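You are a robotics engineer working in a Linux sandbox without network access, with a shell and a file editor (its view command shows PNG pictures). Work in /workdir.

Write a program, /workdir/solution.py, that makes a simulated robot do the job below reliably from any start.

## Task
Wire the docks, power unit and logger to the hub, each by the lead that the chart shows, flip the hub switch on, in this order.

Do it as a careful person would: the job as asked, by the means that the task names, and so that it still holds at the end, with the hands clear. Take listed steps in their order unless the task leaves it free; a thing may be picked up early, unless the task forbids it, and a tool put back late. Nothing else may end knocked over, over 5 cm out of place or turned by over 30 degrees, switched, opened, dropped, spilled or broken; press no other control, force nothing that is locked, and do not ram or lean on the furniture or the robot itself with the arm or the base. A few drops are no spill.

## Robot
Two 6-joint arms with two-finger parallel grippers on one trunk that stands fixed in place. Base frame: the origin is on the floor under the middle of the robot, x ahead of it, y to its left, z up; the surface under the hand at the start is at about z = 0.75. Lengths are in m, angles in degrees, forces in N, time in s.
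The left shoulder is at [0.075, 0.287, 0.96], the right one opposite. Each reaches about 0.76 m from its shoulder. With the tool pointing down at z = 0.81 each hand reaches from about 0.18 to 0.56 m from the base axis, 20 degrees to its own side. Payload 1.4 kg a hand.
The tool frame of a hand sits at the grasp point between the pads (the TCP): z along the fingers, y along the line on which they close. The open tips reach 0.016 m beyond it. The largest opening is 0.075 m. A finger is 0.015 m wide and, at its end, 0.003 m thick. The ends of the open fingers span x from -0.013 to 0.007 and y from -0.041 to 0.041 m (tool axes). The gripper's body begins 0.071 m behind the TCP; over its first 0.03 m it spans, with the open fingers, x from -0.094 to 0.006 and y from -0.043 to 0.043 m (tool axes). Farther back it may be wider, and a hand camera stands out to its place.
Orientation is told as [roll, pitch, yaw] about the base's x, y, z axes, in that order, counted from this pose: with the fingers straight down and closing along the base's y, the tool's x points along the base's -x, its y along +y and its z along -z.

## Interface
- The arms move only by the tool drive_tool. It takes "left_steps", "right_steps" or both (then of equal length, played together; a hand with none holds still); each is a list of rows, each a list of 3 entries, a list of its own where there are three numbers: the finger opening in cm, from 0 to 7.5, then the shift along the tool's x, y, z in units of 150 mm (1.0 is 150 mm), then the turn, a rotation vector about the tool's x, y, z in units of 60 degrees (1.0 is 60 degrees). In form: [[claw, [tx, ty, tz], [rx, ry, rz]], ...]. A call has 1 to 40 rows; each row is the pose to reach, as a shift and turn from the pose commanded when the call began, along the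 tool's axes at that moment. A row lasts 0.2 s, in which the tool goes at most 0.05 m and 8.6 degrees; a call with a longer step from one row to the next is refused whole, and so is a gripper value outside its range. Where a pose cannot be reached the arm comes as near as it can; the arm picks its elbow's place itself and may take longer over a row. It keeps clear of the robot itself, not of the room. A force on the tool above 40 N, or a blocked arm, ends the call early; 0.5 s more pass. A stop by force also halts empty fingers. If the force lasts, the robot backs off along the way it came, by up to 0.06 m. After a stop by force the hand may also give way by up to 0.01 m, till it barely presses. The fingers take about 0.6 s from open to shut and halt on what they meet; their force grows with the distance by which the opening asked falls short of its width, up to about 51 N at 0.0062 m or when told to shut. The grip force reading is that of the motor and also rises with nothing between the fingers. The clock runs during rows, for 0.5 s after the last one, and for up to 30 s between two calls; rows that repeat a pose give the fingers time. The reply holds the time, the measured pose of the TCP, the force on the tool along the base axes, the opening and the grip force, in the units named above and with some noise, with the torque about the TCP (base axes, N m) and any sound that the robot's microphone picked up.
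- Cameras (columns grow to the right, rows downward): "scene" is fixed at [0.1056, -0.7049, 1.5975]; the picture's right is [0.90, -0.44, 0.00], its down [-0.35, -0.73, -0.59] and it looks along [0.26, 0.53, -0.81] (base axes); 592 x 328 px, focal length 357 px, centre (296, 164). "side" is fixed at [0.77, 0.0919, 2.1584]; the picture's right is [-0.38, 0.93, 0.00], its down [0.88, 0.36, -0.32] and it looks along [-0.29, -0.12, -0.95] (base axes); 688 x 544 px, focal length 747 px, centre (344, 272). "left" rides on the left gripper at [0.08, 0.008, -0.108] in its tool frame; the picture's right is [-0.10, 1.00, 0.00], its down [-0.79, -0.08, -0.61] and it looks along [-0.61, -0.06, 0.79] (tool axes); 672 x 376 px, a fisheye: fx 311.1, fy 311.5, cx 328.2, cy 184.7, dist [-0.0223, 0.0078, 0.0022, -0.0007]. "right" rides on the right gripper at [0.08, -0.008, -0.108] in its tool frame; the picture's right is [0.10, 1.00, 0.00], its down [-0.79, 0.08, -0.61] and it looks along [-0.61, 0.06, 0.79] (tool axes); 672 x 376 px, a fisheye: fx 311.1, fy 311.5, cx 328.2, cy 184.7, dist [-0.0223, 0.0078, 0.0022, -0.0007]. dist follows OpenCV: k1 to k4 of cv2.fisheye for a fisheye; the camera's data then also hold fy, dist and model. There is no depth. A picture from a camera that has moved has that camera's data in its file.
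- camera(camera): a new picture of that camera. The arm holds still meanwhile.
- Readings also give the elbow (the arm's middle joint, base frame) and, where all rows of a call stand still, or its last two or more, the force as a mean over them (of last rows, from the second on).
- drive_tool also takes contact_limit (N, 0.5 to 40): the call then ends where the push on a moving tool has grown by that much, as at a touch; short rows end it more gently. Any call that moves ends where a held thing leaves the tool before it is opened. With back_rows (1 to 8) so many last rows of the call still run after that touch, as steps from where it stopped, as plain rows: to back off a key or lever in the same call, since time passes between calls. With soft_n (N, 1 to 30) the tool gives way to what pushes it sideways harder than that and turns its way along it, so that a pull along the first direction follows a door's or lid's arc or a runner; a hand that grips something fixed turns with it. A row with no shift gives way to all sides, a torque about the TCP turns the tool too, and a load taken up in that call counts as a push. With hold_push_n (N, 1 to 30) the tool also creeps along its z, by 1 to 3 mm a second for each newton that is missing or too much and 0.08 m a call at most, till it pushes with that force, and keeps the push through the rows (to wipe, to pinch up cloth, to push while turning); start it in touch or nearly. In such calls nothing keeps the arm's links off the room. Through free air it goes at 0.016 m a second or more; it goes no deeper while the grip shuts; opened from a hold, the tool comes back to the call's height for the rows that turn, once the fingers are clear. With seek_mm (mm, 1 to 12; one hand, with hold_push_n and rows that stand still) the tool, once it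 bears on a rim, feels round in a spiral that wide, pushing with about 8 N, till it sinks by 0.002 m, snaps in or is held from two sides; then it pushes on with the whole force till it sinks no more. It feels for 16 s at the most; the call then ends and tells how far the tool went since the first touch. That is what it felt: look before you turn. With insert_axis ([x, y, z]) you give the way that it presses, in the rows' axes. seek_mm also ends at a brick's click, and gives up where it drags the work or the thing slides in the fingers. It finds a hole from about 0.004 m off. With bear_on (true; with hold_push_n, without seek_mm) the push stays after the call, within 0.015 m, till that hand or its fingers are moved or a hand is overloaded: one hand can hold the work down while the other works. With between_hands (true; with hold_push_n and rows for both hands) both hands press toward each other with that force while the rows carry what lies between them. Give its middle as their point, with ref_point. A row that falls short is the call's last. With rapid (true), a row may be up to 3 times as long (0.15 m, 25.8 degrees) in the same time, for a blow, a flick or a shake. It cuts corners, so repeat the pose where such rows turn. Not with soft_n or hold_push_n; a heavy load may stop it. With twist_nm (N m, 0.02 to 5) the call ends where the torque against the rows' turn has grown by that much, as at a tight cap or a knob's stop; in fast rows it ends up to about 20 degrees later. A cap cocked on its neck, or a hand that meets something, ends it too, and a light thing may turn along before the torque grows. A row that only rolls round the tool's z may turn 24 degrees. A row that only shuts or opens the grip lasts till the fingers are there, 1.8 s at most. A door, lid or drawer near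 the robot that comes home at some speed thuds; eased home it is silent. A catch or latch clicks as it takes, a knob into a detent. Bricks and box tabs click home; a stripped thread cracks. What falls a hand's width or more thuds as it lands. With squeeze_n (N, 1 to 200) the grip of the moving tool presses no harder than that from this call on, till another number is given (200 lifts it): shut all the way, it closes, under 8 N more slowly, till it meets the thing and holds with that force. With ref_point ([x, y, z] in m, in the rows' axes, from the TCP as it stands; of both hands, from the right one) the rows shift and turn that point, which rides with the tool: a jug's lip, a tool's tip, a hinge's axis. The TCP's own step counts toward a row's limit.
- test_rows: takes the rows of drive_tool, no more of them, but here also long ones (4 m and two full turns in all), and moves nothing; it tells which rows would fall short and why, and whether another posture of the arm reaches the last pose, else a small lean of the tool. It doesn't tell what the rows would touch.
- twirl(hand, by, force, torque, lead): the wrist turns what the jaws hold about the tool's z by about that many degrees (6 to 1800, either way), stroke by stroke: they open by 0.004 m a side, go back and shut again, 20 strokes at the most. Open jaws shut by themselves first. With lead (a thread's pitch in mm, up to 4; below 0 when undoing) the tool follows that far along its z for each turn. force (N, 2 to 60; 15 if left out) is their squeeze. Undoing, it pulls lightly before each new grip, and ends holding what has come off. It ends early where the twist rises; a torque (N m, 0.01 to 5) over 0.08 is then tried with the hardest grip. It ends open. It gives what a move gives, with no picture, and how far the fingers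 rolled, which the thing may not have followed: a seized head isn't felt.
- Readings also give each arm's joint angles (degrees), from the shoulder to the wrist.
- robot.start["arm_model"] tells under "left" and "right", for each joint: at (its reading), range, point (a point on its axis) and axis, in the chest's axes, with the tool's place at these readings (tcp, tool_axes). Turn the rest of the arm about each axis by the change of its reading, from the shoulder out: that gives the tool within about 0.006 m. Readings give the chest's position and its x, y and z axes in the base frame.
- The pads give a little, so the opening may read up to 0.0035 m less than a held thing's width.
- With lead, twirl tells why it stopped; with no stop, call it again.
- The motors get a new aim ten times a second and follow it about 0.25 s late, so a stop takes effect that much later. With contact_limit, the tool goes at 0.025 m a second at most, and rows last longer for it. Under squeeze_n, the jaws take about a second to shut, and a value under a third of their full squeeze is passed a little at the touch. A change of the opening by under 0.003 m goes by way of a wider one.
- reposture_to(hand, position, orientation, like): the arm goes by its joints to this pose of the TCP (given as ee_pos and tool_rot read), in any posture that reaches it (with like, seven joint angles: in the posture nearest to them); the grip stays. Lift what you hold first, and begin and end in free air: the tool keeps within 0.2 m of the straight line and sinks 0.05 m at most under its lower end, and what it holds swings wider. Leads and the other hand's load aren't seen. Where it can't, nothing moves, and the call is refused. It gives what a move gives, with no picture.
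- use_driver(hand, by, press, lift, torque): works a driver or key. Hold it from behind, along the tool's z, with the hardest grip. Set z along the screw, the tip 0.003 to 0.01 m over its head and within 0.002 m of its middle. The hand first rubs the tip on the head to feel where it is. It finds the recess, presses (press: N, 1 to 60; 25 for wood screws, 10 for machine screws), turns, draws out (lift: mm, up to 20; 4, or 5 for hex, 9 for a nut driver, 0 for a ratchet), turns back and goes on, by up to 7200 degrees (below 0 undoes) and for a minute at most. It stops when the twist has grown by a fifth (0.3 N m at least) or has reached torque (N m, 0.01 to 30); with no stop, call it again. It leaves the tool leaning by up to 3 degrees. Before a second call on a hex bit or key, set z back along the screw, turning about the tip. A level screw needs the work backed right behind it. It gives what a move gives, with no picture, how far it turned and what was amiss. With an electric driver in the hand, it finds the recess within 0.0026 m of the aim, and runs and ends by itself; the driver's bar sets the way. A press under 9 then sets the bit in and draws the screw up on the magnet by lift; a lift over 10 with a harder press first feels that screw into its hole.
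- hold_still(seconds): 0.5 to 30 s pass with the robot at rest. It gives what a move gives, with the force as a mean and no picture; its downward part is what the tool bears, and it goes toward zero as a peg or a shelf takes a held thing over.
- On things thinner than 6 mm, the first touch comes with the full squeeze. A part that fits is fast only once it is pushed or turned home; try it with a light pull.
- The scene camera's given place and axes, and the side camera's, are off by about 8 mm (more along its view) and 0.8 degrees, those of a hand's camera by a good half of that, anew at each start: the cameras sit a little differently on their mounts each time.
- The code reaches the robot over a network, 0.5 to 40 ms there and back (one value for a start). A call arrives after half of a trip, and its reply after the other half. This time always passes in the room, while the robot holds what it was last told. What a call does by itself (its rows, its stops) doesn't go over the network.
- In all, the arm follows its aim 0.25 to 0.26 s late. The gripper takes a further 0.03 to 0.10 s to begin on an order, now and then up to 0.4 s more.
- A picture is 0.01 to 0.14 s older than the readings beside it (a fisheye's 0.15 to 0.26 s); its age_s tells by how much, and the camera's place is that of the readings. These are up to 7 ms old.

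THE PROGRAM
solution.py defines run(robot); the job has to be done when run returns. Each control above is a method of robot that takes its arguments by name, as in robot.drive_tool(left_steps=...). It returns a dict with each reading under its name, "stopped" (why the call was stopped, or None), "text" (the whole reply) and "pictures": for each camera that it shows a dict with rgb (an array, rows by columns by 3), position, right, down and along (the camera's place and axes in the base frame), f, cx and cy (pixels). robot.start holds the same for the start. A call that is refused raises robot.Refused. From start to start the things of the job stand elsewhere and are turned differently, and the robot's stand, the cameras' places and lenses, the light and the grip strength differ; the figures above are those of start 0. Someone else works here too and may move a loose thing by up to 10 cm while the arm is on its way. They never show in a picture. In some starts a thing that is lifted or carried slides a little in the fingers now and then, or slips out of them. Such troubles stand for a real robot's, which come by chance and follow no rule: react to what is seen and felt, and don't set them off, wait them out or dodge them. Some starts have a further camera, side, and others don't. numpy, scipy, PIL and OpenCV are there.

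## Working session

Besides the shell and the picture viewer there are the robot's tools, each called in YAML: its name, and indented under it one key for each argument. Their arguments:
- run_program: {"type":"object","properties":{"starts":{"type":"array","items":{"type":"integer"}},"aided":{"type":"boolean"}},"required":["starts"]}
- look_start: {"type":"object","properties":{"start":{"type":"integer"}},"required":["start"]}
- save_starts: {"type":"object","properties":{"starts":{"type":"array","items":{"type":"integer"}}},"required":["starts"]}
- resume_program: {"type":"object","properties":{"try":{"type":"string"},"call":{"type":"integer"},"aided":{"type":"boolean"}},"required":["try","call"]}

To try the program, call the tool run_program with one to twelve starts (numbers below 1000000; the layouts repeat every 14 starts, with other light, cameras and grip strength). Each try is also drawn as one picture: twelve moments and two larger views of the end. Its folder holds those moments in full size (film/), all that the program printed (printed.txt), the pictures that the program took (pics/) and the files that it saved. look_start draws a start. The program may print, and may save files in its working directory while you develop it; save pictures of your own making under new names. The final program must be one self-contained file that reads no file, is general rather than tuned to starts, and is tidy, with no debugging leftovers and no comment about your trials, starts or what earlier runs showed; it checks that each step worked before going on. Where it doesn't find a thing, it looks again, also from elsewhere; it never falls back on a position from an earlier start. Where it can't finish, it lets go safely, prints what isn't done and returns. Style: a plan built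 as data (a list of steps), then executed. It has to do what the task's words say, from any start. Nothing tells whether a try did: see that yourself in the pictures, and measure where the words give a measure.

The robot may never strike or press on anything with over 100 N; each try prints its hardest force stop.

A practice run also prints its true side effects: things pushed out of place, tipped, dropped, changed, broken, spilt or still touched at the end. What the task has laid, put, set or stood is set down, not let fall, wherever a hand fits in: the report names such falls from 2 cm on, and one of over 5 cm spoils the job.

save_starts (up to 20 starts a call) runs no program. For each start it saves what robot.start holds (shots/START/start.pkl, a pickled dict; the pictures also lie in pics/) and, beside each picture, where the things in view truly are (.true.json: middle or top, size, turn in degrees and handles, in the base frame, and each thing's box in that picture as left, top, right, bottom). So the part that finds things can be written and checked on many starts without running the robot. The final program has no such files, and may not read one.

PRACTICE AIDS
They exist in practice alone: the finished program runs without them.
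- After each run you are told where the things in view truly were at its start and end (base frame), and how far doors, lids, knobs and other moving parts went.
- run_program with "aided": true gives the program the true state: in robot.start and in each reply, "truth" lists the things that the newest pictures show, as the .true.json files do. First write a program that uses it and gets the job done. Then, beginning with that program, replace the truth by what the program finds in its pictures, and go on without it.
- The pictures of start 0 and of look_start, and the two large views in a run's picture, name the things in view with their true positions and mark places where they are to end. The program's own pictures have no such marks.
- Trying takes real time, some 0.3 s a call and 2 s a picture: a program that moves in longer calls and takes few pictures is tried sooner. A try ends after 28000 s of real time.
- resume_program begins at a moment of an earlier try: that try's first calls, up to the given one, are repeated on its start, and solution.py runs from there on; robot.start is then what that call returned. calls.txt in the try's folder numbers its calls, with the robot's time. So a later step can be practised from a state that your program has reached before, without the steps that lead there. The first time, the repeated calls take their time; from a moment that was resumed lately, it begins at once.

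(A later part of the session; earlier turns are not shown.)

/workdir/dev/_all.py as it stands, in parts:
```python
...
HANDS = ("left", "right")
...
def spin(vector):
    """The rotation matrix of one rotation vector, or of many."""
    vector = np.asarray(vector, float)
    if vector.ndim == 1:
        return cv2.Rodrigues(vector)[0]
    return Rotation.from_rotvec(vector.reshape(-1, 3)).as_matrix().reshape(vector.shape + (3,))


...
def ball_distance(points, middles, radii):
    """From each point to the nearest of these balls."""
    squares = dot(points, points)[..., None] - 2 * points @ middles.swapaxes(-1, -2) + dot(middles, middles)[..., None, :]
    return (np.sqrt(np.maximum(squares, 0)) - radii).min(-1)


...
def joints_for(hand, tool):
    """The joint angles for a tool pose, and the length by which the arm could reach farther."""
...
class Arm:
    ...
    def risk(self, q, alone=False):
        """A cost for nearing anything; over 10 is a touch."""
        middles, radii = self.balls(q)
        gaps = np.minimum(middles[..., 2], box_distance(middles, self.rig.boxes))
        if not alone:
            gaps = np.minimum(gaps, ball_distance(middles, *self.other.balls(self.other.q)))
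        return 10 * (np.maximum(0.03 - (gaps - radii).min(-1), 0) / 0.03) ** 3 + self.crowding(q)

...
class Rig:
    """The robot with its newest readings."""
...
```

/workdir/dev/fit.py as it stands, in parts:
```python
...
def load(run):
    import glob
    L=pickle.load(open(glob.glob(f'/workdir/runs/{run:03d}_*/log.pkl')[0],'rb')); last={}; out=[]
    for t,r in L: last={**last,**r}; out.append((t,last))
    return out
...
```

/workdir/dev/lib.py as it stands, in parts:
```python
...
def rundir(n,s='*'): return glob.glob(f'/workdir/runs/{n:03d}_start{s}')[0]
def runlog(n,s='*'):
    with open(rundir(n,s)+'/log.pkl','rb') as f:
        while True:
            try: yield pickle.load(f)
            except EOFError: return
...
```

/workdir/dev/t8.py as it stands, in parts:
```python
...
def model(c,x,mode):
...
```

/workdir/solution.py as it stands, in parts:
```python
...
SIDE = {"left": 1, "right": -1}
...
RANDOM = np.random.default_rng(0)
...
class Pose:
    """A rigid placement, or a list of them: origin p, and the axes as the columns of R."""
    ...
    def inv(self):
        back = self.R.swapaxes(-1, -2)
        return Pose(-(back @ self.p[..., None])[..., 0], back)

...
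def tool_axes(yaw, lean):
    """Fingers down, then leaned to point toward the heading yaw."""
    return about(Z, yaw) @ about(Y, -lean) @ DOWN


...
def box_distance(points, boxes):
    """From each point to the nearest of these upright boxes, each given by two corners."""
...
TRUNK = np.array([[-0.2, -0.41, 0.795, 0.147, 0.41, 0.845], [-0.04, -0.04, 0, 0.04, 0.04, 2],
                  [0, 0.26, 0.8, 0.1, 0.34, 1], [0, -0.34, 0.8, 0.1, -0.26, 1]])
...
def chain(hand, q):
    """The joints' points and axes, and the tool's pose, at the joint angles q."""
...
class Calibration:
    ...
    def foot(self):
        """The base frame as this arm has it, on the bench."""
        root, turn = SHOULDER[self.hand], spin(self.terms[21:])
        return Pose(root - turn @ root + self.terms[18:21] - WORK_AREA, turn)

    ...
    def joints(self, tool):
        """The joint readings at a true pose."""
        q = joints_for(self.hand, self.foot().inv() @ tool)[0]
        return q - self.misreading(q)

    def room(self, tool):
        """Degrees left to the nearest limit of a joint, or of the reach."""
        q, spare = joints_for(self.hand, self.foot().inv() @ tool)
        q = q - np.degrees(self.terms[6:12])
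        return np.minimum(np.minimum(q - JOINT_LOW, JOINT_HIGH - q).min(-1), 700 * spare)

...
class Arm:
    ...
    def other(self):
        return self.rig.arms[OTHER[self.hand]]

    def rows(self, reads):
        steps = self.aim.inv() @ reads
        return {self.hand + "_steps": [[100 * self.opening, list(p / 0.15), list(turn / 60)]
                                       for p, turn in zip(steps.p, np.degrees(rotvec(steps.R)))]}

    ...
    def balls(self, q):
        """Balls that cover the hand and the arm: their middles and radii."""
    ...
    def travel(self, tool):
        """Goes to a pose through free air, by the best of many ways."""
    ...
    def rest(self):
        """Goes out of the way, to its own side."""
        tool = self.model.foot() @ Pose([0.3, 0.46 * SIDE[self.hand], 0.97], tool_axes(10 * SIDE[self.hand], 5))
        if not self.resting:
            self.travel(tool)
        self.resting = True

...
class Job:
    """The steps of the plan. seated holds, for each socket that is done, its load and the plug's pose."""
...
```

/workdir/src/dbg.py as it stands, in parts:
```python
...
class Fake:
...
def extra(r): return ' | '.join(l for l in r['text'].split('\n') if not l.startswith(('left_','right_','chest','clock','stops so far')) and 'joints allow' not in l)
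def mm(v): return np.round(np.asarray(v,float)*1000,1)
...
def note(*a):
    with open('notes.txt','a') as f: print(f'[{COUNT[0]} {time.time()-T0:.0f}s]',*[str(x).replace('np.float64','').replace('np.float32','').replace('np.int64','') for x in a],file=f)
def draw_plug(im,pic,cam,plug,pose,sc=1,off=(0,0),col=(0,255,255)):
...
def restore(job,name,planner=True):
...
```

View /workdir/view/a.png

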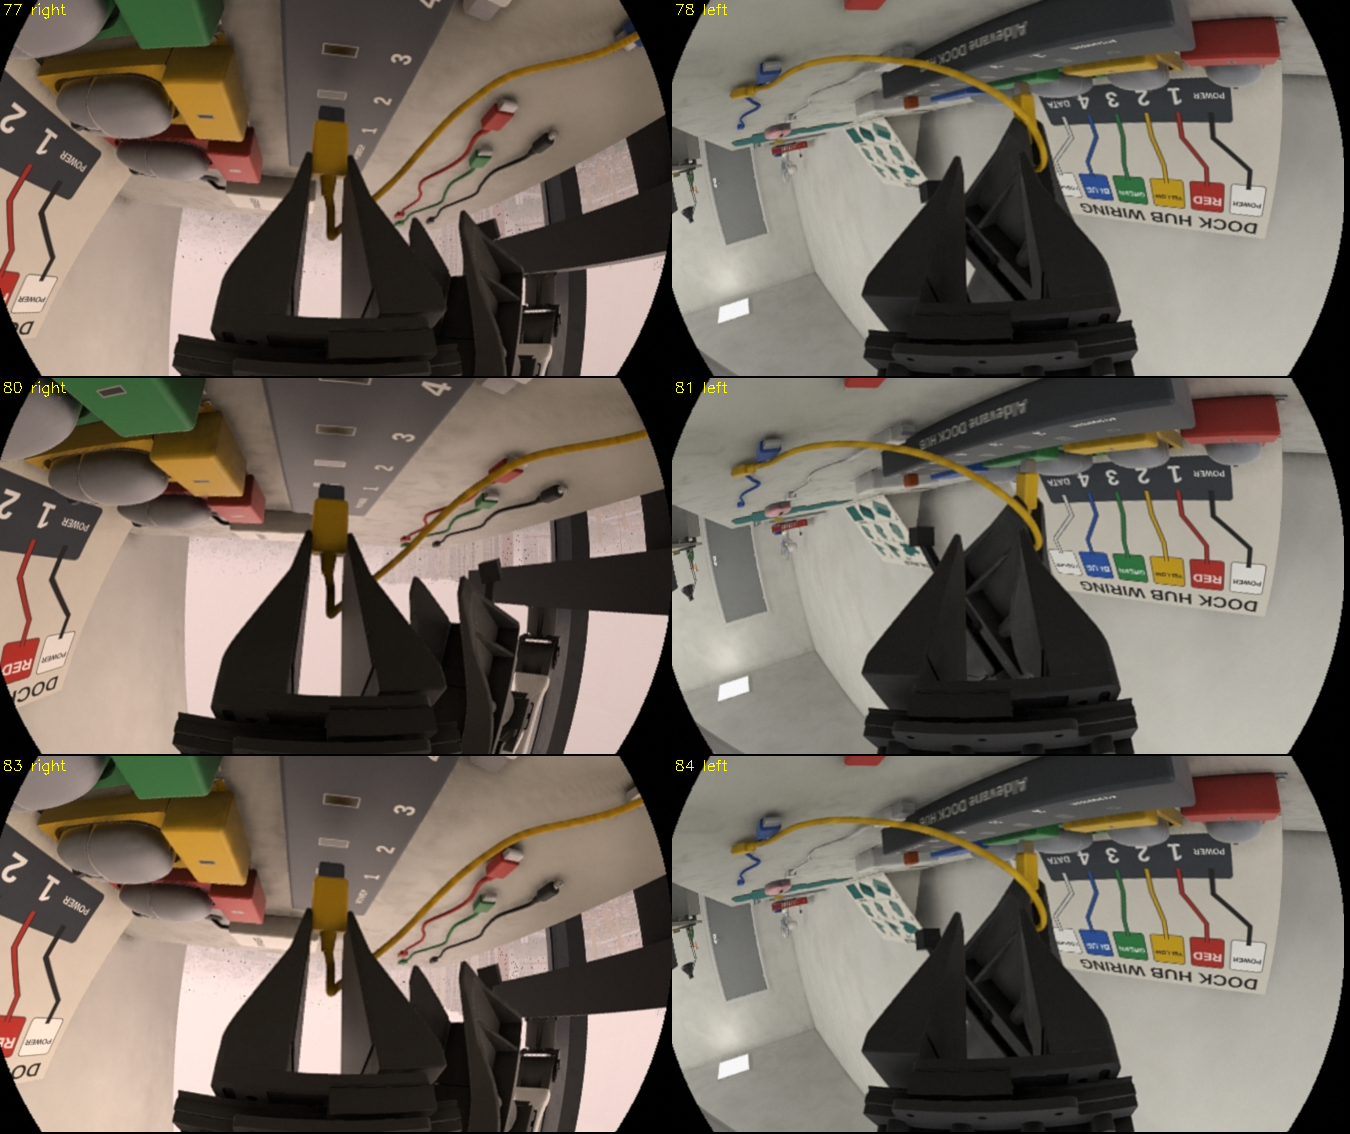

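```bash
cd /workdir/dev && cat > y1.py <<'EOF'
from lib import *
import re
for s in (0,3,5):
    prev=None
    for n,name,a,r in runlog(24,s):
        t=r.get('text','')
        if 'would meet' in t or 'no clear' in t:
            print(s,n,name,extra(r)[:420])
            if name=='drive_tool':
                for h in HANDS: print('   ',h,np.round(r[h+'_joint angles'],0),r[h+'_ee_pos'],r[h+'_tool_rot'],r[h+'_elbow'])
EOF
python3 y1.py
```

```text
3 48 test_rows left hand would fall short: row 3, 4, 5 (row 3: the arm would meet the other arm; short by 0.108 m and 20.0 degrees; no clear posture reaches the last pose from here; it does with the tool turned by [-14.0, -1.0, -5.0] degrees about the base axes)
3 49 test_rows left hand would fall short: row 3, 4, 5 (row 3: the arm would meet the other arm; short by 0.171 m and 27.0 degrees; no clear posture reaches the last pose from here)
3 50 test_rows left hand would fall short: row 3, 4, 5 (row 3: the arm would meet the other arm; short by 0.16 m and 25.0 degrees; no clear posture reaches the last pose from here)
3 51 test_rows left hand would fall short: row 3, 4, 5 (row 3: the arm would meet the other arm; short by 0.172 m and 28.0 degrees; no clear posture reaches the last pose from here)
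3 52 test_rows left hand would fall short: row 3, 4, 5 (row 3: the arm would meet the other arm; short by 0.163 m and 26.0 degrees; no clear posture reaches the last pose from here)
3 144 drive_tool left hand out of reach, approached as far as the arm can: row 8 (row 8: the arm would meet the robot's body; short by 0.004 m and 2.0 degrees)
    left [ 51.  20.   0. 123.  30. 127.  75.] [0.3133, 0.0894, 0.8176] [3.1, -37.5, 24.5] [0.1289, 0.2139, 1.2082]
    right [-32.   8.   0.  97.  68.  87. -15.] [0.3086, -0.458, 0.9722] [0.9, -7.4, -17.1] [0.1072, -0.3289, 1.2221]
3 192 drive_tool left hand out of reach, approached as far as the arm can: row 6 (row 6: the arm would meet the other arm; short by 0.005 m and 1.0 degrees)
    left [ 46.  52.   0.  74.  24. 122.  40.] [0.4842, -0.0493, 0.8104] [2.7, -42.8, 1.9] [0.218, 0.1349, 1.1221]
    right [  5.  36.   0. 100.  30.  29. -70.] [0.4657, -0.1399, 0.8483] [8.2, -61.4, 78.1] [0.235, -0.285, 1.173]
3 239 drive_tool left hand out of reach, approached as far as the arm can: row 23 (row 23: the arm would meet the robot's body; short by 0.01 m and 2.0 degrees)
    left [ 74.  25.   0. 144. -33. 138. -77.] [0.3001, 0.0184, 0.8527] [59.2, 21.5, -117.9] [0.0969, 0.1719, 1.198]
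    right [29. 40.  0. 85. 49. 60. 15.] [0.3714, -0.0231, 0.8585] [30.9, 1.2, 15.8] [0.2248, -0.2101, 1.163]
```

```bash
cd /workdir/dev && cat > x4.py <<'EOF'
def run(robot):
    job=Job(robot); rig=job.rig; out=[]
    import re
    for arm in job.arms.values(): arm.opening=0.025
    for arm in job.arms.values(): arm.rest()
    for hand,arm in job.arms.items():
        s=SIDE[hand]
        arm.travel(arm.model.foot()@Pose([0.36,0.15*s,0.95],tool_axes(0,5)))
        tools=Pose(RANDOM.uniform([0.15,-0.25,0.76],[0.36,0.45,0.95],(60000,3))*[1,s,1],Rotation.random(60000,random_state=RANDOM).as_matrix())
        tools=arm.model.foot()@tools
        tools=tools[(arm.model.room(tools)>3)&(tools.z[:,2]<0.3)]
        q=arm.model.joints(tools)
        m,r=arm.balls(q); d=(box_distance(arm.model.foot().inv()@m,TRUNK)-r)[:,:-3].min(1)
        q=np.vstack([q[d<0.01][:90],q[(d>0.01)&(q[:,2]>125)][:40]])
        for goal in q:
            way=np.linspace(arm.aim_q,goal,41)[1:]
            try: t=robot.test_rows(**arm.rows(chain(hand,way)[2]))['text']
            except robot.Refused as e: t='refused '+str(e)
            out.append((hand,way,t,arm.other.q))
        arm.rest()
    pickle.dump(out,open('out.pkl','wb'))
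EOF
cat ../src/[a-z]_*.py ../src/dbg.py x4.py > ../solution.py
```

```text
(no output)
```

run_program:
  starts: [0]

```text
start 0: the program ran to its end; ended at 22 s after 266 calls; force stops 0; side effects: none; picture: runs/027_start0/film.png
truly, at the start (base frame, m): red lead middle [0.281, 0.067, 0.752]; red plug middle [0.269, -0.095, 0.754], turned 171.0 degrees; red plug middle [0.273, 0.229, 0.754], turned 2.0 degrees; yellow lead middle [0.307, -0.35, 0.752]; yellow plug middle [0.306, -0.185, 0.754], turned 1.0 degrees; yellow plug middle [0.31, -0.514, 0.754], turned -179.0 degrees; green lead middle [0.294, 0.172, 0.754]; green plug middle [0.256, 0.012, 0.755], turned 166.0 degrees; green plug middle [0.333, 0.331, 0.754], turned -14.0 degrees; blue lead middle [0.386, -0.348, 0.752]; blue plug middle [0.379, -0.184, 0.754], turned 2.0 degrees; blue plug middle [0.391, -0.512, 0.754], turned -178.0 degrees; black lead middle [0.319, 0.084, 0.753]; black plug middle [0.31, -0.081, 0.755], turned 177.0 degrees; black plug middle [0.329, 0.249, 0.755], turned -3.0 degrees; white lead middle [0.43, -0.282, 0.753]
truly, at the end (base frame, m): red lead middle [0.281, 0.067, 0.752]; red plug middle [0.269, -0.095, 0.754], turned 171.0 degrees; red plug middle [0.273, 0.229, 0.754], turned 2.0 degrees; yellow lead middle [0.307, -0.35, 0.752]; yellow plug middle [0.306, -0.185, 0.754], turned 1.0 degrees; yellow plug middle [0.31, -0.514, 0.754], turned -179.0 degrees; green lead middle [0.294, 0.172, 0.754]; green plug middle [0.256, 0.012, 0.755], turned 166.0 degrees; green plug middle [0.333, 0.331, 0.754], turned -14.0 degrees; blue lead middle [0.386, -0.348, 0.752]; blue plug middle [0.379, -0.184, 0.754], turned 2.0 degrees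; blue plug middle [0.391, -0.512, 0.754], turned -178.0 degrees; black lead middle [0.319, 0.084, 0.753]; black plug middle [0.31, -0.081, 0.755], turned 177.0 degrees; black plug middle [0.329, 0.249, 0.755], turned -3.0 degrees; white lead middle [0.43, -0.282, 0.753]
```

```bash
cd /workdir/dev && cat > y2.py <<'EOF'
from lib import *
import re,collections
out=pickle.load(open(rundir(27)+'/out.pkl','rb'))
rig=Rig(Fake(0))
for a in rig.arms.values(): a.opening=0.025
rows=[];c=collections.Counter()
for hand,way,t,oq in out:
    m=re.search(r'\(row (\d+): ([^;]*);',t)
    c[m.group(2) if m else t[:40]]+=1
    arm=rig.arms[hand]
    k=int(m.group(1))-1 if m else 39
    mid,r=arm.balls(way[k]); mid=arm.model.foot().inv()@mid
    d=np.array([box_distance(mid,TRUNK[[j]])-r for j in range(4)])[:,:-3]
    j,b=np.unravel_index(d.argmin(),d.shape)
    rows.append((bool(m) and m.group(2)[-12:],j,b,d.min(),mid[b]*[1,SIDE[hand],1],way[k]))
print(c)
g=collections.defaultdict(list)
for w,j,b,d,p,q in rows: g[w,j,b].append(d)
for k,v in sorted(g.items(),key=str): print(k,len(v),np.round(np.percentile(v,[0,25,50,75,100])*1000))
for w,j,b,d,p,q in rows:
    if w and d>0.04: print(w,j,b,mm(d),mm(p),q.round())
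EOF
python3 y2.py | sed 's/np.int64//g' | head -70
```

```text
Counter({"the arm would meet the robot's body": 151, 'every row is in reach': 104, 'the arm would meet the other arm': 2, 'joint 6 at its end (1 is at the shoulder)': 2, 'joint 4 at its end (1 is at the shoulder)': 1})
("robot's body", (0), (0)) 14 [ 6.  8. 10. 14. 17.]
("robot's body", (0), (1)) 2 [ 2.  7. 12. 17. 22.]
("robot's body", (0), (10)) 5 [-4. -0.  1.  2.  4.]
("robot's body", (0), (11)) 7 [-5. -4. -2.  0.  2.]
("robot's body", (0), (12)) 1 [-2. -2. -2. -2. -2.]
("robot's body", (0), (13)) 33 [-14.  -5.  -0.   5.  13.]
("robot's body", (0), (14)) 3 [10. 11. 12. 14. 16.]
("robot's body", (0), (2)) 4 [-0.  6. 10. 12. 15.]
("robot's body", (0), (3)) 10 [-3. -0.  2.  4. 19.]
("robot's body", (0), (4)) 16 [-6.  5.  8. 13. 17.]
("robot's body", (0), (5)) 9 [ 1.  6. 13. 13. 15.]
("robot's body", (0), (6)) 3 [ 5.  7. 10. 11. 13.]
("robot's body", (0), (7)) 3 [-0.  3.  7.  7.  7.]
("robot's body", (0), (8)) 6 [-5.  1.  3.  6. 18.]
("robot's body", (0), (9)) 10 [-4.  1. 11. 16. 17.]
("robot's body", (1), (11)) 1 [2. 2. 2. 2. 2.]
("robot's body", (1), (14)) 1 [-63. -63. -63. -63. -63.]
("robot's body", (1), (15)) 1 [-30. -30. -30. -30. -30.]
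("robot's body", (1), (17)) 1 [11. 11. 11. 11. 11.]
("robot's body", (2), (13)) 8 [-22.  -8.   8.  13.  21.]
("robot's body", (2), (4)) 1 [11. 11. 11. 11. 11.]
("robot's body", (2), (8)) 1 [-13. -13. -13. -13. -13.]
("robot's body", (3), (11)) 1 [-9. -9. -9. -9. -9.]
("robot's body", (3), (13)) 9 [-11.   1.  11.  13.  15.]
("robot's body", (3), (8)) 1 [1. 1. 1. 1. 1.]
('he other arm', (0), (4)) 1 [3. 3. 3. 3. 3.]
('he other arm', (1), (17)) 1 [6. 6. 6. 6. 6.]
('he shoulder)', (1), (15)) 1 [-6. -6. -6. -6. -6.]
('he shoulder)', (1), (16)) 2 [-4.  0.  4.  8. 12.]
(False, (0), (0)) 6 [25. 27. 39. 47. 73.]
(False, (0), (1)) 1 [45. 45. 45. 45. 45.]
(False, (0), (11)) 3 [ 8. 28. 48. 57. 66.]
(False, (0), (13)) 21 [ 3.  9. 20. 55. 93.]
(False, (0), (14)) 1 [27. 27. 27. 27. 27.]
(False, (0), (2)) 4 [39. 41. 59. 77. 79.]
(False, (0), (3)) 3 [  7.  58. 109. 111. 112.]
(False, (0), (4)) 7 [ 21.  56.  68.  78. 108.]
(False, (0), (5)) 4 [15. 16. 36. 60. 72.]
(False, (0), (7)) 1 [44. 44. 44. 44. 44.]
(False, (0), (8)) 1 [39. 39. 39. 39. 39.]
(False, (0), (9)) 1 [73. 73. 73. 73. 73.]
(False, (1), (11)) 1 [-27. -27. -27. -27. -27.]
(False, (1), (13)) 3 [-16.   5.  25.  27.  28.]
(False, (1), (14)) 1 [-44. -44. -44. -44. -44.]
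(False, (1), (15)) 4 [-17.  -9.  11.  41.  79.]
(False, (1), (17)) 1 [1. 1. 1. 1. 1.]
(False, (1), (9)) 1 [32. 32. 32. 32. 32.]
(False, (2), (11)) 1 [-1. -1. -1. -1. -1.]
(False, (2), (13)) 9 [ 7. 22. 31. 53. 67.]
(False, (2), (14)) 4 [ 5. 16. 21. 29. 49.]
(False, (2), (15)) 3 [60. 74. 87. 92. 96.]
(False, (2), (3)) 1 [37. 37. 37. 37. 37.]
(False, (2), (9)) 1 [50. 50. 50. 50. 50.]
(False, (3), (11)) 4 [-18.   3.  27.  63. 120.]
(False, (3), (13)) 8 [ -6.  31.  40.  65. 118.]
(False, (3), (14)) 2 [27. 34. 41. 48. 55.]
(False, (3), (15)) 2 [ 57.  69.  81.  93. 106.]
(False, (3), (16)) 1 [134. 134. 134. 134. 134.]
(False, (3), (8)) 2 [ 74.  87. 100. 113. 126.]
(False, (3), (9)) 2 [ 5. 23. 42. 60. 78.]
```

```bash
cd /workdir/dev && cat > y3.py <<'EOF'
from lib import *
job=Job(Fake(5)); restore(job,glob.glob(rundir(24,5)+'/state_2_*')[0],False)
arm=job.arms['left']
print(arm.model.terms[18:24], arm.q.round(), job.arms['right'].q.round())
for n,name,a,r in runlog(24,5):
    if n==82:
        st=a['left_steps']; P=arm.aim@Pose(np.array([s[1] for s in st])*.15,spin(np.radians(np.array([s[2] for s in st])*60)))
        q=joints_for('left',P)[0]
        m,rad=arm.balls(q)
        for k in range(0,len(q),2): print(k,q[k].round(),mm(m[k,0]),mm(m[k,11]),mm(m[k,14]),mm(m[k,18]),arm.risk(q[k]).round(1), mm((ball_distance(m[k],*arm.other.balls(arm.other.q))-rad).min()))
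        print(r['text'][-300:])
EOF
python3 y3.py; cd ..; python3 - <<'EOF'
import cv2,numpy as np
ims=[cv2.imread(f'/workdir/shots/{s}/pics/000_scene.png') for s in (0,5,3,8)]
cv2.imwrite('/workdir/view/a.png',np.vstack([np.hstack(ims[:2]),np.hstack(ims[2:])]))
EOF
```

```text
[-0.0229  0.0755  0.0012  0.0031 -0.001  -0.0034] [ 56.  56.  62.  32. 131.  45.] [ -3.  47.  84.  52.  28. -99.]
0 [ 53.  53.  65.  35. 129.  43.] [-29.7  57.7  91.8] [-128.1   34.6  239.4] [-146.3   63.5  301.8] [-288.7  259.6  372. ] 0.0 59.2
2 [ 46.  47.  68.  42. 125.  38.] [-10.4 128.6 111.5] [-91.1  89.9 266.4] [-109.4  112.1  331.3] [-277.5  290.3  391.6] 0.0 117.9
4 [ 38.  42.  72.  49. 121.  34.] [ -4.9 199.7 131.5] [-65.1 149.2 292.2] [-82.  165.2 359.1] [-273.2  321.9  409.5] 0.0 185.8
6 [ 30.  36.  75.  54. 117.  28.] [ -4.5 270.7 149.7] [-45.4 214.  314.4] [-61.4 225.4 382.3] [-273.9  354.3  425.1] 0.0 255.5
8 [ 21.  31.  79.  57. 113.  21.] [ -8.6 340.7 165.1] [-33.5 283.2 332.6] [-49.6 291.  400.9] [-280.3  385.9  438.3] 0.0 326.2
10 [ 13.  26.  83.  59. 109.  14.] [-24.4 405.3 179.1] [-34.8 350.5 349. ] [-50.2 355.2 417.6] [-293.5  413.6  449.6] 0.0 393.8
12 [  4.  21.  87.  62. 105.   7.] [-50.2 462.6 191.4] [-48.  413.6 363.5] [-62.2 415.5 432.4] [-312.2  435.7  459. ] 0.0 456.2
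14 [ -5.  15.  91.  65. 101.  -0.] [-83.9 510.9 202.1] [-71.7 470.3 375.9] [-84.3 469.8 445.1] [-335.   451.2  466.3] 0.0 512.3
16 [-14.  10.  95.  67.  97.  -8.] [-123.   549.1  211. ] [-104.1  518.8  386.2] [-114.6  516.5  455.7] [-359.8  459.5  471.4] 0.0 525.2
18 [-25.   8.  96.  71.  92. -17.] [-158.8  592.4  216.1] [-134.2  576.2  392.5] [-141.4  572.8  462.4] [-370.8  468.5  472.6] 0.0 529.0
20 [-33.   9.  94.  73.  89. -23.] [-173.9  620.1  219.2] [-150.7  612.4  396.5] [-156.4  608.6  466.4] [-371.3  476.6  472.1] 0.0 531.2
22 [-32.   9.  94.  73.  89. -22.] [-176.1  618.6  217.6] [-150.2  611.4  394.5] [-155.1  608.1  464.5] [-370.4  476.9  472. ] 0.0 531.1
-3.1, 46.9, 0.0, 84.4, 51.8, 27.7, -98.8]
right_elbow: [0.2721, -0.311, 1.14]
left joints allow a turn about the tool's z of: [100.0, -150.0]
the left forearm leant on something, up to 9 N
chest position: [-0.0001, -0.0002, 0.96]
chest axes: [[1.0, 0.0, 0.0], [0.0, 1.0, 0.0001], [0.0, -0.0001, 1.0]]
```

View /workdir/view/a.png

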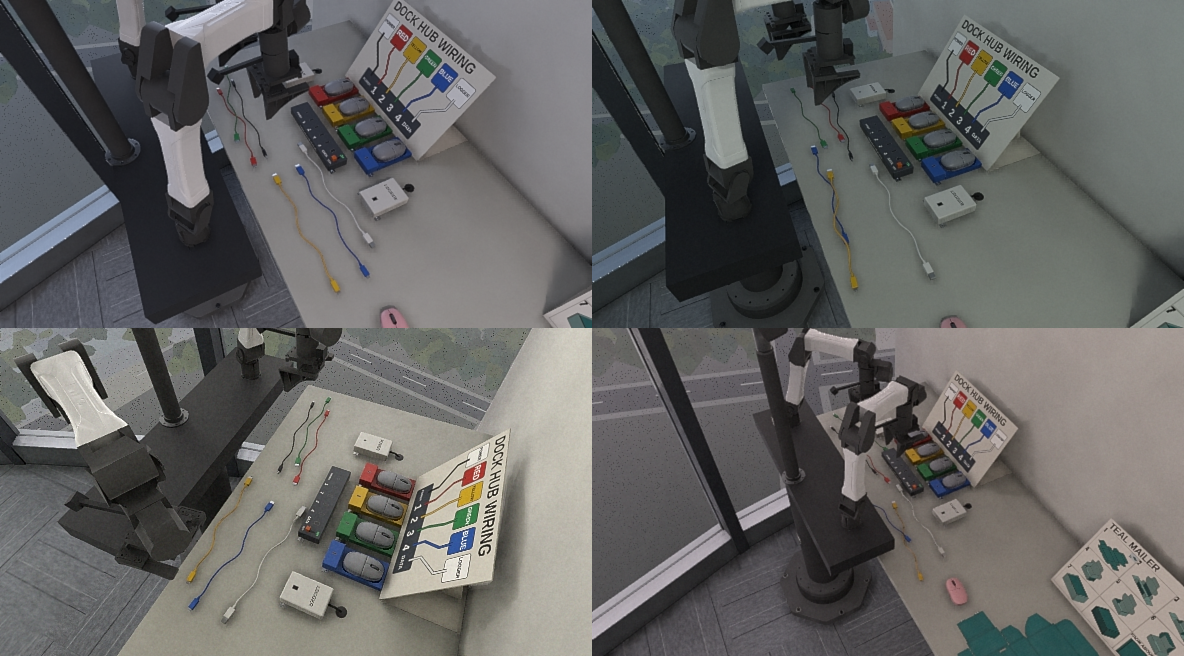

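```bash
cd /workdir && grep -l "seek_mm" dev/*.py runs/*/*.py runs/*/calls.txt 2>/dev/null | head; ls runs | tr '\n' ' '; ls runs/024_start0; sed -n 104,110p runs/024_start0/calls.txt | cut -c1-200; cat dev/x3.py; df -h /workdir | tail -1; du -sh runs dev
```

```text
dev/u5.py
runs/009_start0/solution.py
runs/012_start0/solution.py
002_start0 003_start0 004_start0 005_start0 006_start0 007_start0 008_start0 009_start0 010_start0 011_start0 012_start0 013_start0 014_start0 015_start0 016_start0 017_start0 018_start0 019_start1 019_start2 019_start3 019_start4 020_start0 020_start12 020_start3 020_start8 021_start0 022_start8 023_start0 023_start3 024_start0 024_start3 024_start5 025_start0 026_start0 027_start0 calls.txt
film
film.png
glance
log.pkl
notes.txt
pics
printed.txt
show
solution.py
state_1_41.pkl
state_2_80.pkl
state_3_192.pkl
state_4_261.pkl
state_5_425.pkl
104 207.7 s drive_tool
105 209.8 s drive_tool
106 212.0 s drive_tool
107 214.1 s drive_tool
108 215.8 s drive_tool
109 217.2 s drive_tool
110 217.3 s camera
def run(robot):
    job=Job(robot); restore(job,'/workdir/runs/024_start0/state_1_41.pkl',False); a=job.arms['left']
    a.opening=0.012
    shapes={'END':np.array([[x,0,z] for x,z,_ in Hand.END+Hand.KINK]),'SEEN':np.array([[x,0,z] for x,z,_ in Hand.SEEN_END+Hand.KINK])}
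    for lean in (0,15,30,42,-15,-30):
        T=above_table(Pose([-0.11,0.185,0],tool_axes(0,lean)),0.012)
        if a.model.room(T)<3: note('skip',lean); continue
        a.travel(T.shifted(0.04*Z)); a.settle(T.shifted(0.004*Z),tries=1)
        pt=shapes['SEEN'][(T@shapes['SEEN'])[:,2].argmin()]
        for d,f in ((0.002,0),(0.005,0),(0.005,1.5),(0.005,3)):
            a.drive(a.shaken(a.pressing(T.shifted(-d*Z),pt,-f*Z)+a.sag,0.5))
            note(lean,d,f,{k:mm((a.pose@v)[:,2].min()) for k,v in shapes.items()},mm((a.pose@pt-T@pt)))
        p=a.look(); note('pic',lean,p.quality,{k:mm((p.tool@v)[:,2].min()) for k,v in shapes.items()})
        a.slide(T.shifted(0.04*Z))
/dev/vda        252G  3.6G   78G   5% /
1.3G	runs
853M	dev
```

```bash
cd /workdir && rm -f dev/geo*.pkl; cat dev/u5.py; cat runs/009_start0/printed.txt | cut -c1-260 | tail -22; echo ----; tail -22 runs/012_start0/solution.py | cut -c1-220; cat runs/012_start0/printed.txt | cut -c1-260 | tail -22
```

```text
from lib import *
R=Fake(0); rig=Rig(R); D=[]
for run in(11,12):
  load_state(rig,rundir(6)+'/state.pkl'); a=rig.arms['right']; aim=a.aim
  for name,ar,r in runlog(run):
    rig.readings.update(r)
    if name=='drive_tool':
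        if 'seek_mm' in ar: break
        row=ar['right_steps'][-1]; aim=aim@Pose(np.array(row[1])*.15,spin(np.radians(np.array(row[2])*60)))
        qc=joints_for('right',aim)[0]; q=joints_for('right',a.read)[0]; P,A,T=chain('right',q)
        F=np.array(r['right_force']); M=np.array(r['right_moment'])
        tau=np.cross(A,T.p-P)@F+A@M; D.append(np.r_[qc-q,tau])
D=np.array(D)
for j in range(6):
    x=np.radians(D[:,j]); y=-D[:,6+j]; k=np.polyfit(x,y,1); print(j+1,k.round(2),'resid',np.std(y-np.polyval(k,x)).round(3),'dq range',D[:,j].min().round(2),D[:,j].max().round(2),'free sd',D[42:66,j].std().round(2),D[42:66,j].mean().round(2))
print(D[:32].round(2))
print(D[32:56,:6].round(2))
left_force: [-0.2, -0.7, 0.4]
left_mean force: [-0.32, 0.21, -0.41]
left_moment: [0.04, -0.01, -0.01]
left_finger_gap: 0.075
left_grasp_force: 0.0
left_joint angles: [7.1, -3.5, 0.0, 106.0, 73.5, 90.6, 7.8]
left_elbow: [0.064, 0.3001, 1.2241]
right_ee_pos: [0.492, -0.0561, 0.8013]
right_tool_rot: [0.6, -53.0, 90.4]
right_force: [-0.5, 0.0, -0.4]
right_mean force: [0.11, -0.14, 1.76]
right_moment: [0.02, -0.05, -0.02]
right_finger_gap: 0.0
right_grasp_force: 38.8
right_joint angles: [17.6, 47.6, 0.0, 87.7, 24.1, 40.0, -63.4]
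right_elbow: [0.2649, -0.235, 1.1381]
right joints allow a turn about the tool's z of: [190.0, -50.0]
chest position: [0.0002, 0.0001, 0.9599]
chest axes: [[1.0, 0.0, 0.0], [0.0, 1.0, 0.0], [0.0, 0.0, 1.0]]
stopped in row 5 (right hand): the held thing left the tool; the commanded pose is now the measured one
[-0.  33.9 48.7] F[-0.5  0.  -0.4] gap 0.0 grip 38.8 [([np.float64(39.0), np.float64(47.0), np.float64(15.0)], -173.0, 67), ([np.float64(-160.0), np.float64(272.0), np.float64(5.0)], 65.0, 86)]
calls 10
----
    u=about(Z,yaw)@Y; return Pose.from_axes(np.array(c)-B0+sh*u,np.cross(u,Z),u)
def tr(rig,name):
    r=rig.call('camera',camera='side')
    return [(mm(np.array(t['centre'])-B0).tolist(),t['yaw'],t['tilt']) for t in r['truth'] if t['name']==name]
def run(robot):
    rig=begin(robot,6); a=rig.arms['right']; b=rig.arms['left']
    P=tplug([0.269,-0.095,0.7545],171); u=P.R[:,2]
    T=Pose(P.p-0.020*u+0.013*Z,tool_axes(81,-38)); print(a.room(T)); G=T.inv()@P
    a.opening=0.032
    a.move(T.shifted(0.05*Z),by_joints=True); print(settle(a,T.shifted(0.05*Z))); p=a.look(); print(p.quality)
    a.move(T.shifted(0.012*Z),step=0.015); print(settle(a,T.shifted(0.012*Z)),st(a))
    for k in range(5):
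        a.drive(a.line(a.aim,a.aim.shifted(-(0.012 if k==0 else 0.003)*Z),0.004)); print(st(a))
    print(a.grip(0.0),st(a)); G=a.pose.inv()@P; a.look()
    a.move(T.shifted(0.06*Z),step=0.02); print(st(a),tr(rig,'red plug')); a.look()
    S=Pose.from_axes(SOCKETS['1'],X*np.sign(P.R[0,0]),-Z); I=S@G.inv()
    a.move(I.shifted(0.07*Z),by_joints=True); print(st(a))
    a.move(I.shifted(0.018*Z),step=0.015); print(settle(a,I.shifted(0.018*Z)),st(a),tr(rig,'red plug')); p=a.look(); print(p.quality,tw(p.pose.minus(p.guess)))
    print(rig.ncalls)
    ax=list(a.pose.R.T@-Z)
    r=rig.call('drive_tool',right_steps=[a.row(a.aim)]*5,hold_push_n=12,seek_mm=4,insert_axis=ax); print(r['clock'],extra(r)); a.aim=a.read; print(st(a),tr(rig,'red plug')); a.look()
    finish(rig)
8.410036373680285
[-0.1 -1.   0.1]mm [-0.21  0.13  0.02]deg
(38, 0.7916666666666666)
[-0.4  0.3 -0.6]mm [0.05 0.03 0.17]deg [-217.8    6.2   28.9] F[-0.3 -1.5 -0.4] gap 0.032 grip 0.1
[-217.4    6.3   26.4] F[-0.8  0.2  4.7] gap 0.032 grip 0.1
[-217.2    6.3   26.4] F[-1.1 -1.7  4.4] gap 0.032 grip 0.1
[-217.     6.    26.2] F[-1.8 -2.6  7.3] gap 0.032 grip 0.1
[-217.2    6.4   26.2] F[-0.7 -1.1  7.4] gap 0.032 grip 0.1
[-216.5    6.4   26.2] F[-1.7 -2.6  9.8] gap 0.032 grip 0.1
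0.0147 [-218.3    7.3   25.5] F[-0.5  0.5  7.1] gap 0.0147 grip 51.0
[-216.7    6.9   74.7] F[ 0.   0.5 -1. ] gap 0.0147 grip 50.9 [([-217.0, -4.0, 52.0], 173.0, 90), ([-214.0, 318.0, 4.0], 6.0, 90)]
[ -2.7  30.6 114.3] F[-1.6  0.4 -0.6] gap 0.0147 grip 50.8
[ 0.1  0.2 -0.1]mm [0.02 0.2  0.13]deg [-1.  30.2 65.9] F[-2.5  0.4 -0.6] gap 0.0147 grip 51.2 [([0.0, 52.0, 54.0], -177.0, 3), ([-152.0, 250.0, 12.0], 49.0, 62)]
(54, 0.9) [-0.4  0.4 -1.9]mm [-0.01  0.1  -0.12]deg
23
94.5 the right tool went since the first touch: [-0.0003, 0.0005, -0.0024]
[ 1.3 33.6 54.8] F[ 0.8 -0.5  9.5] gap 0.0147 grip 50.9 [([5.0, 56.0, 50.0], -176.0, 14), ([-152.0, 250.0, 12.0], 49.0, 62)]
calls 27
```

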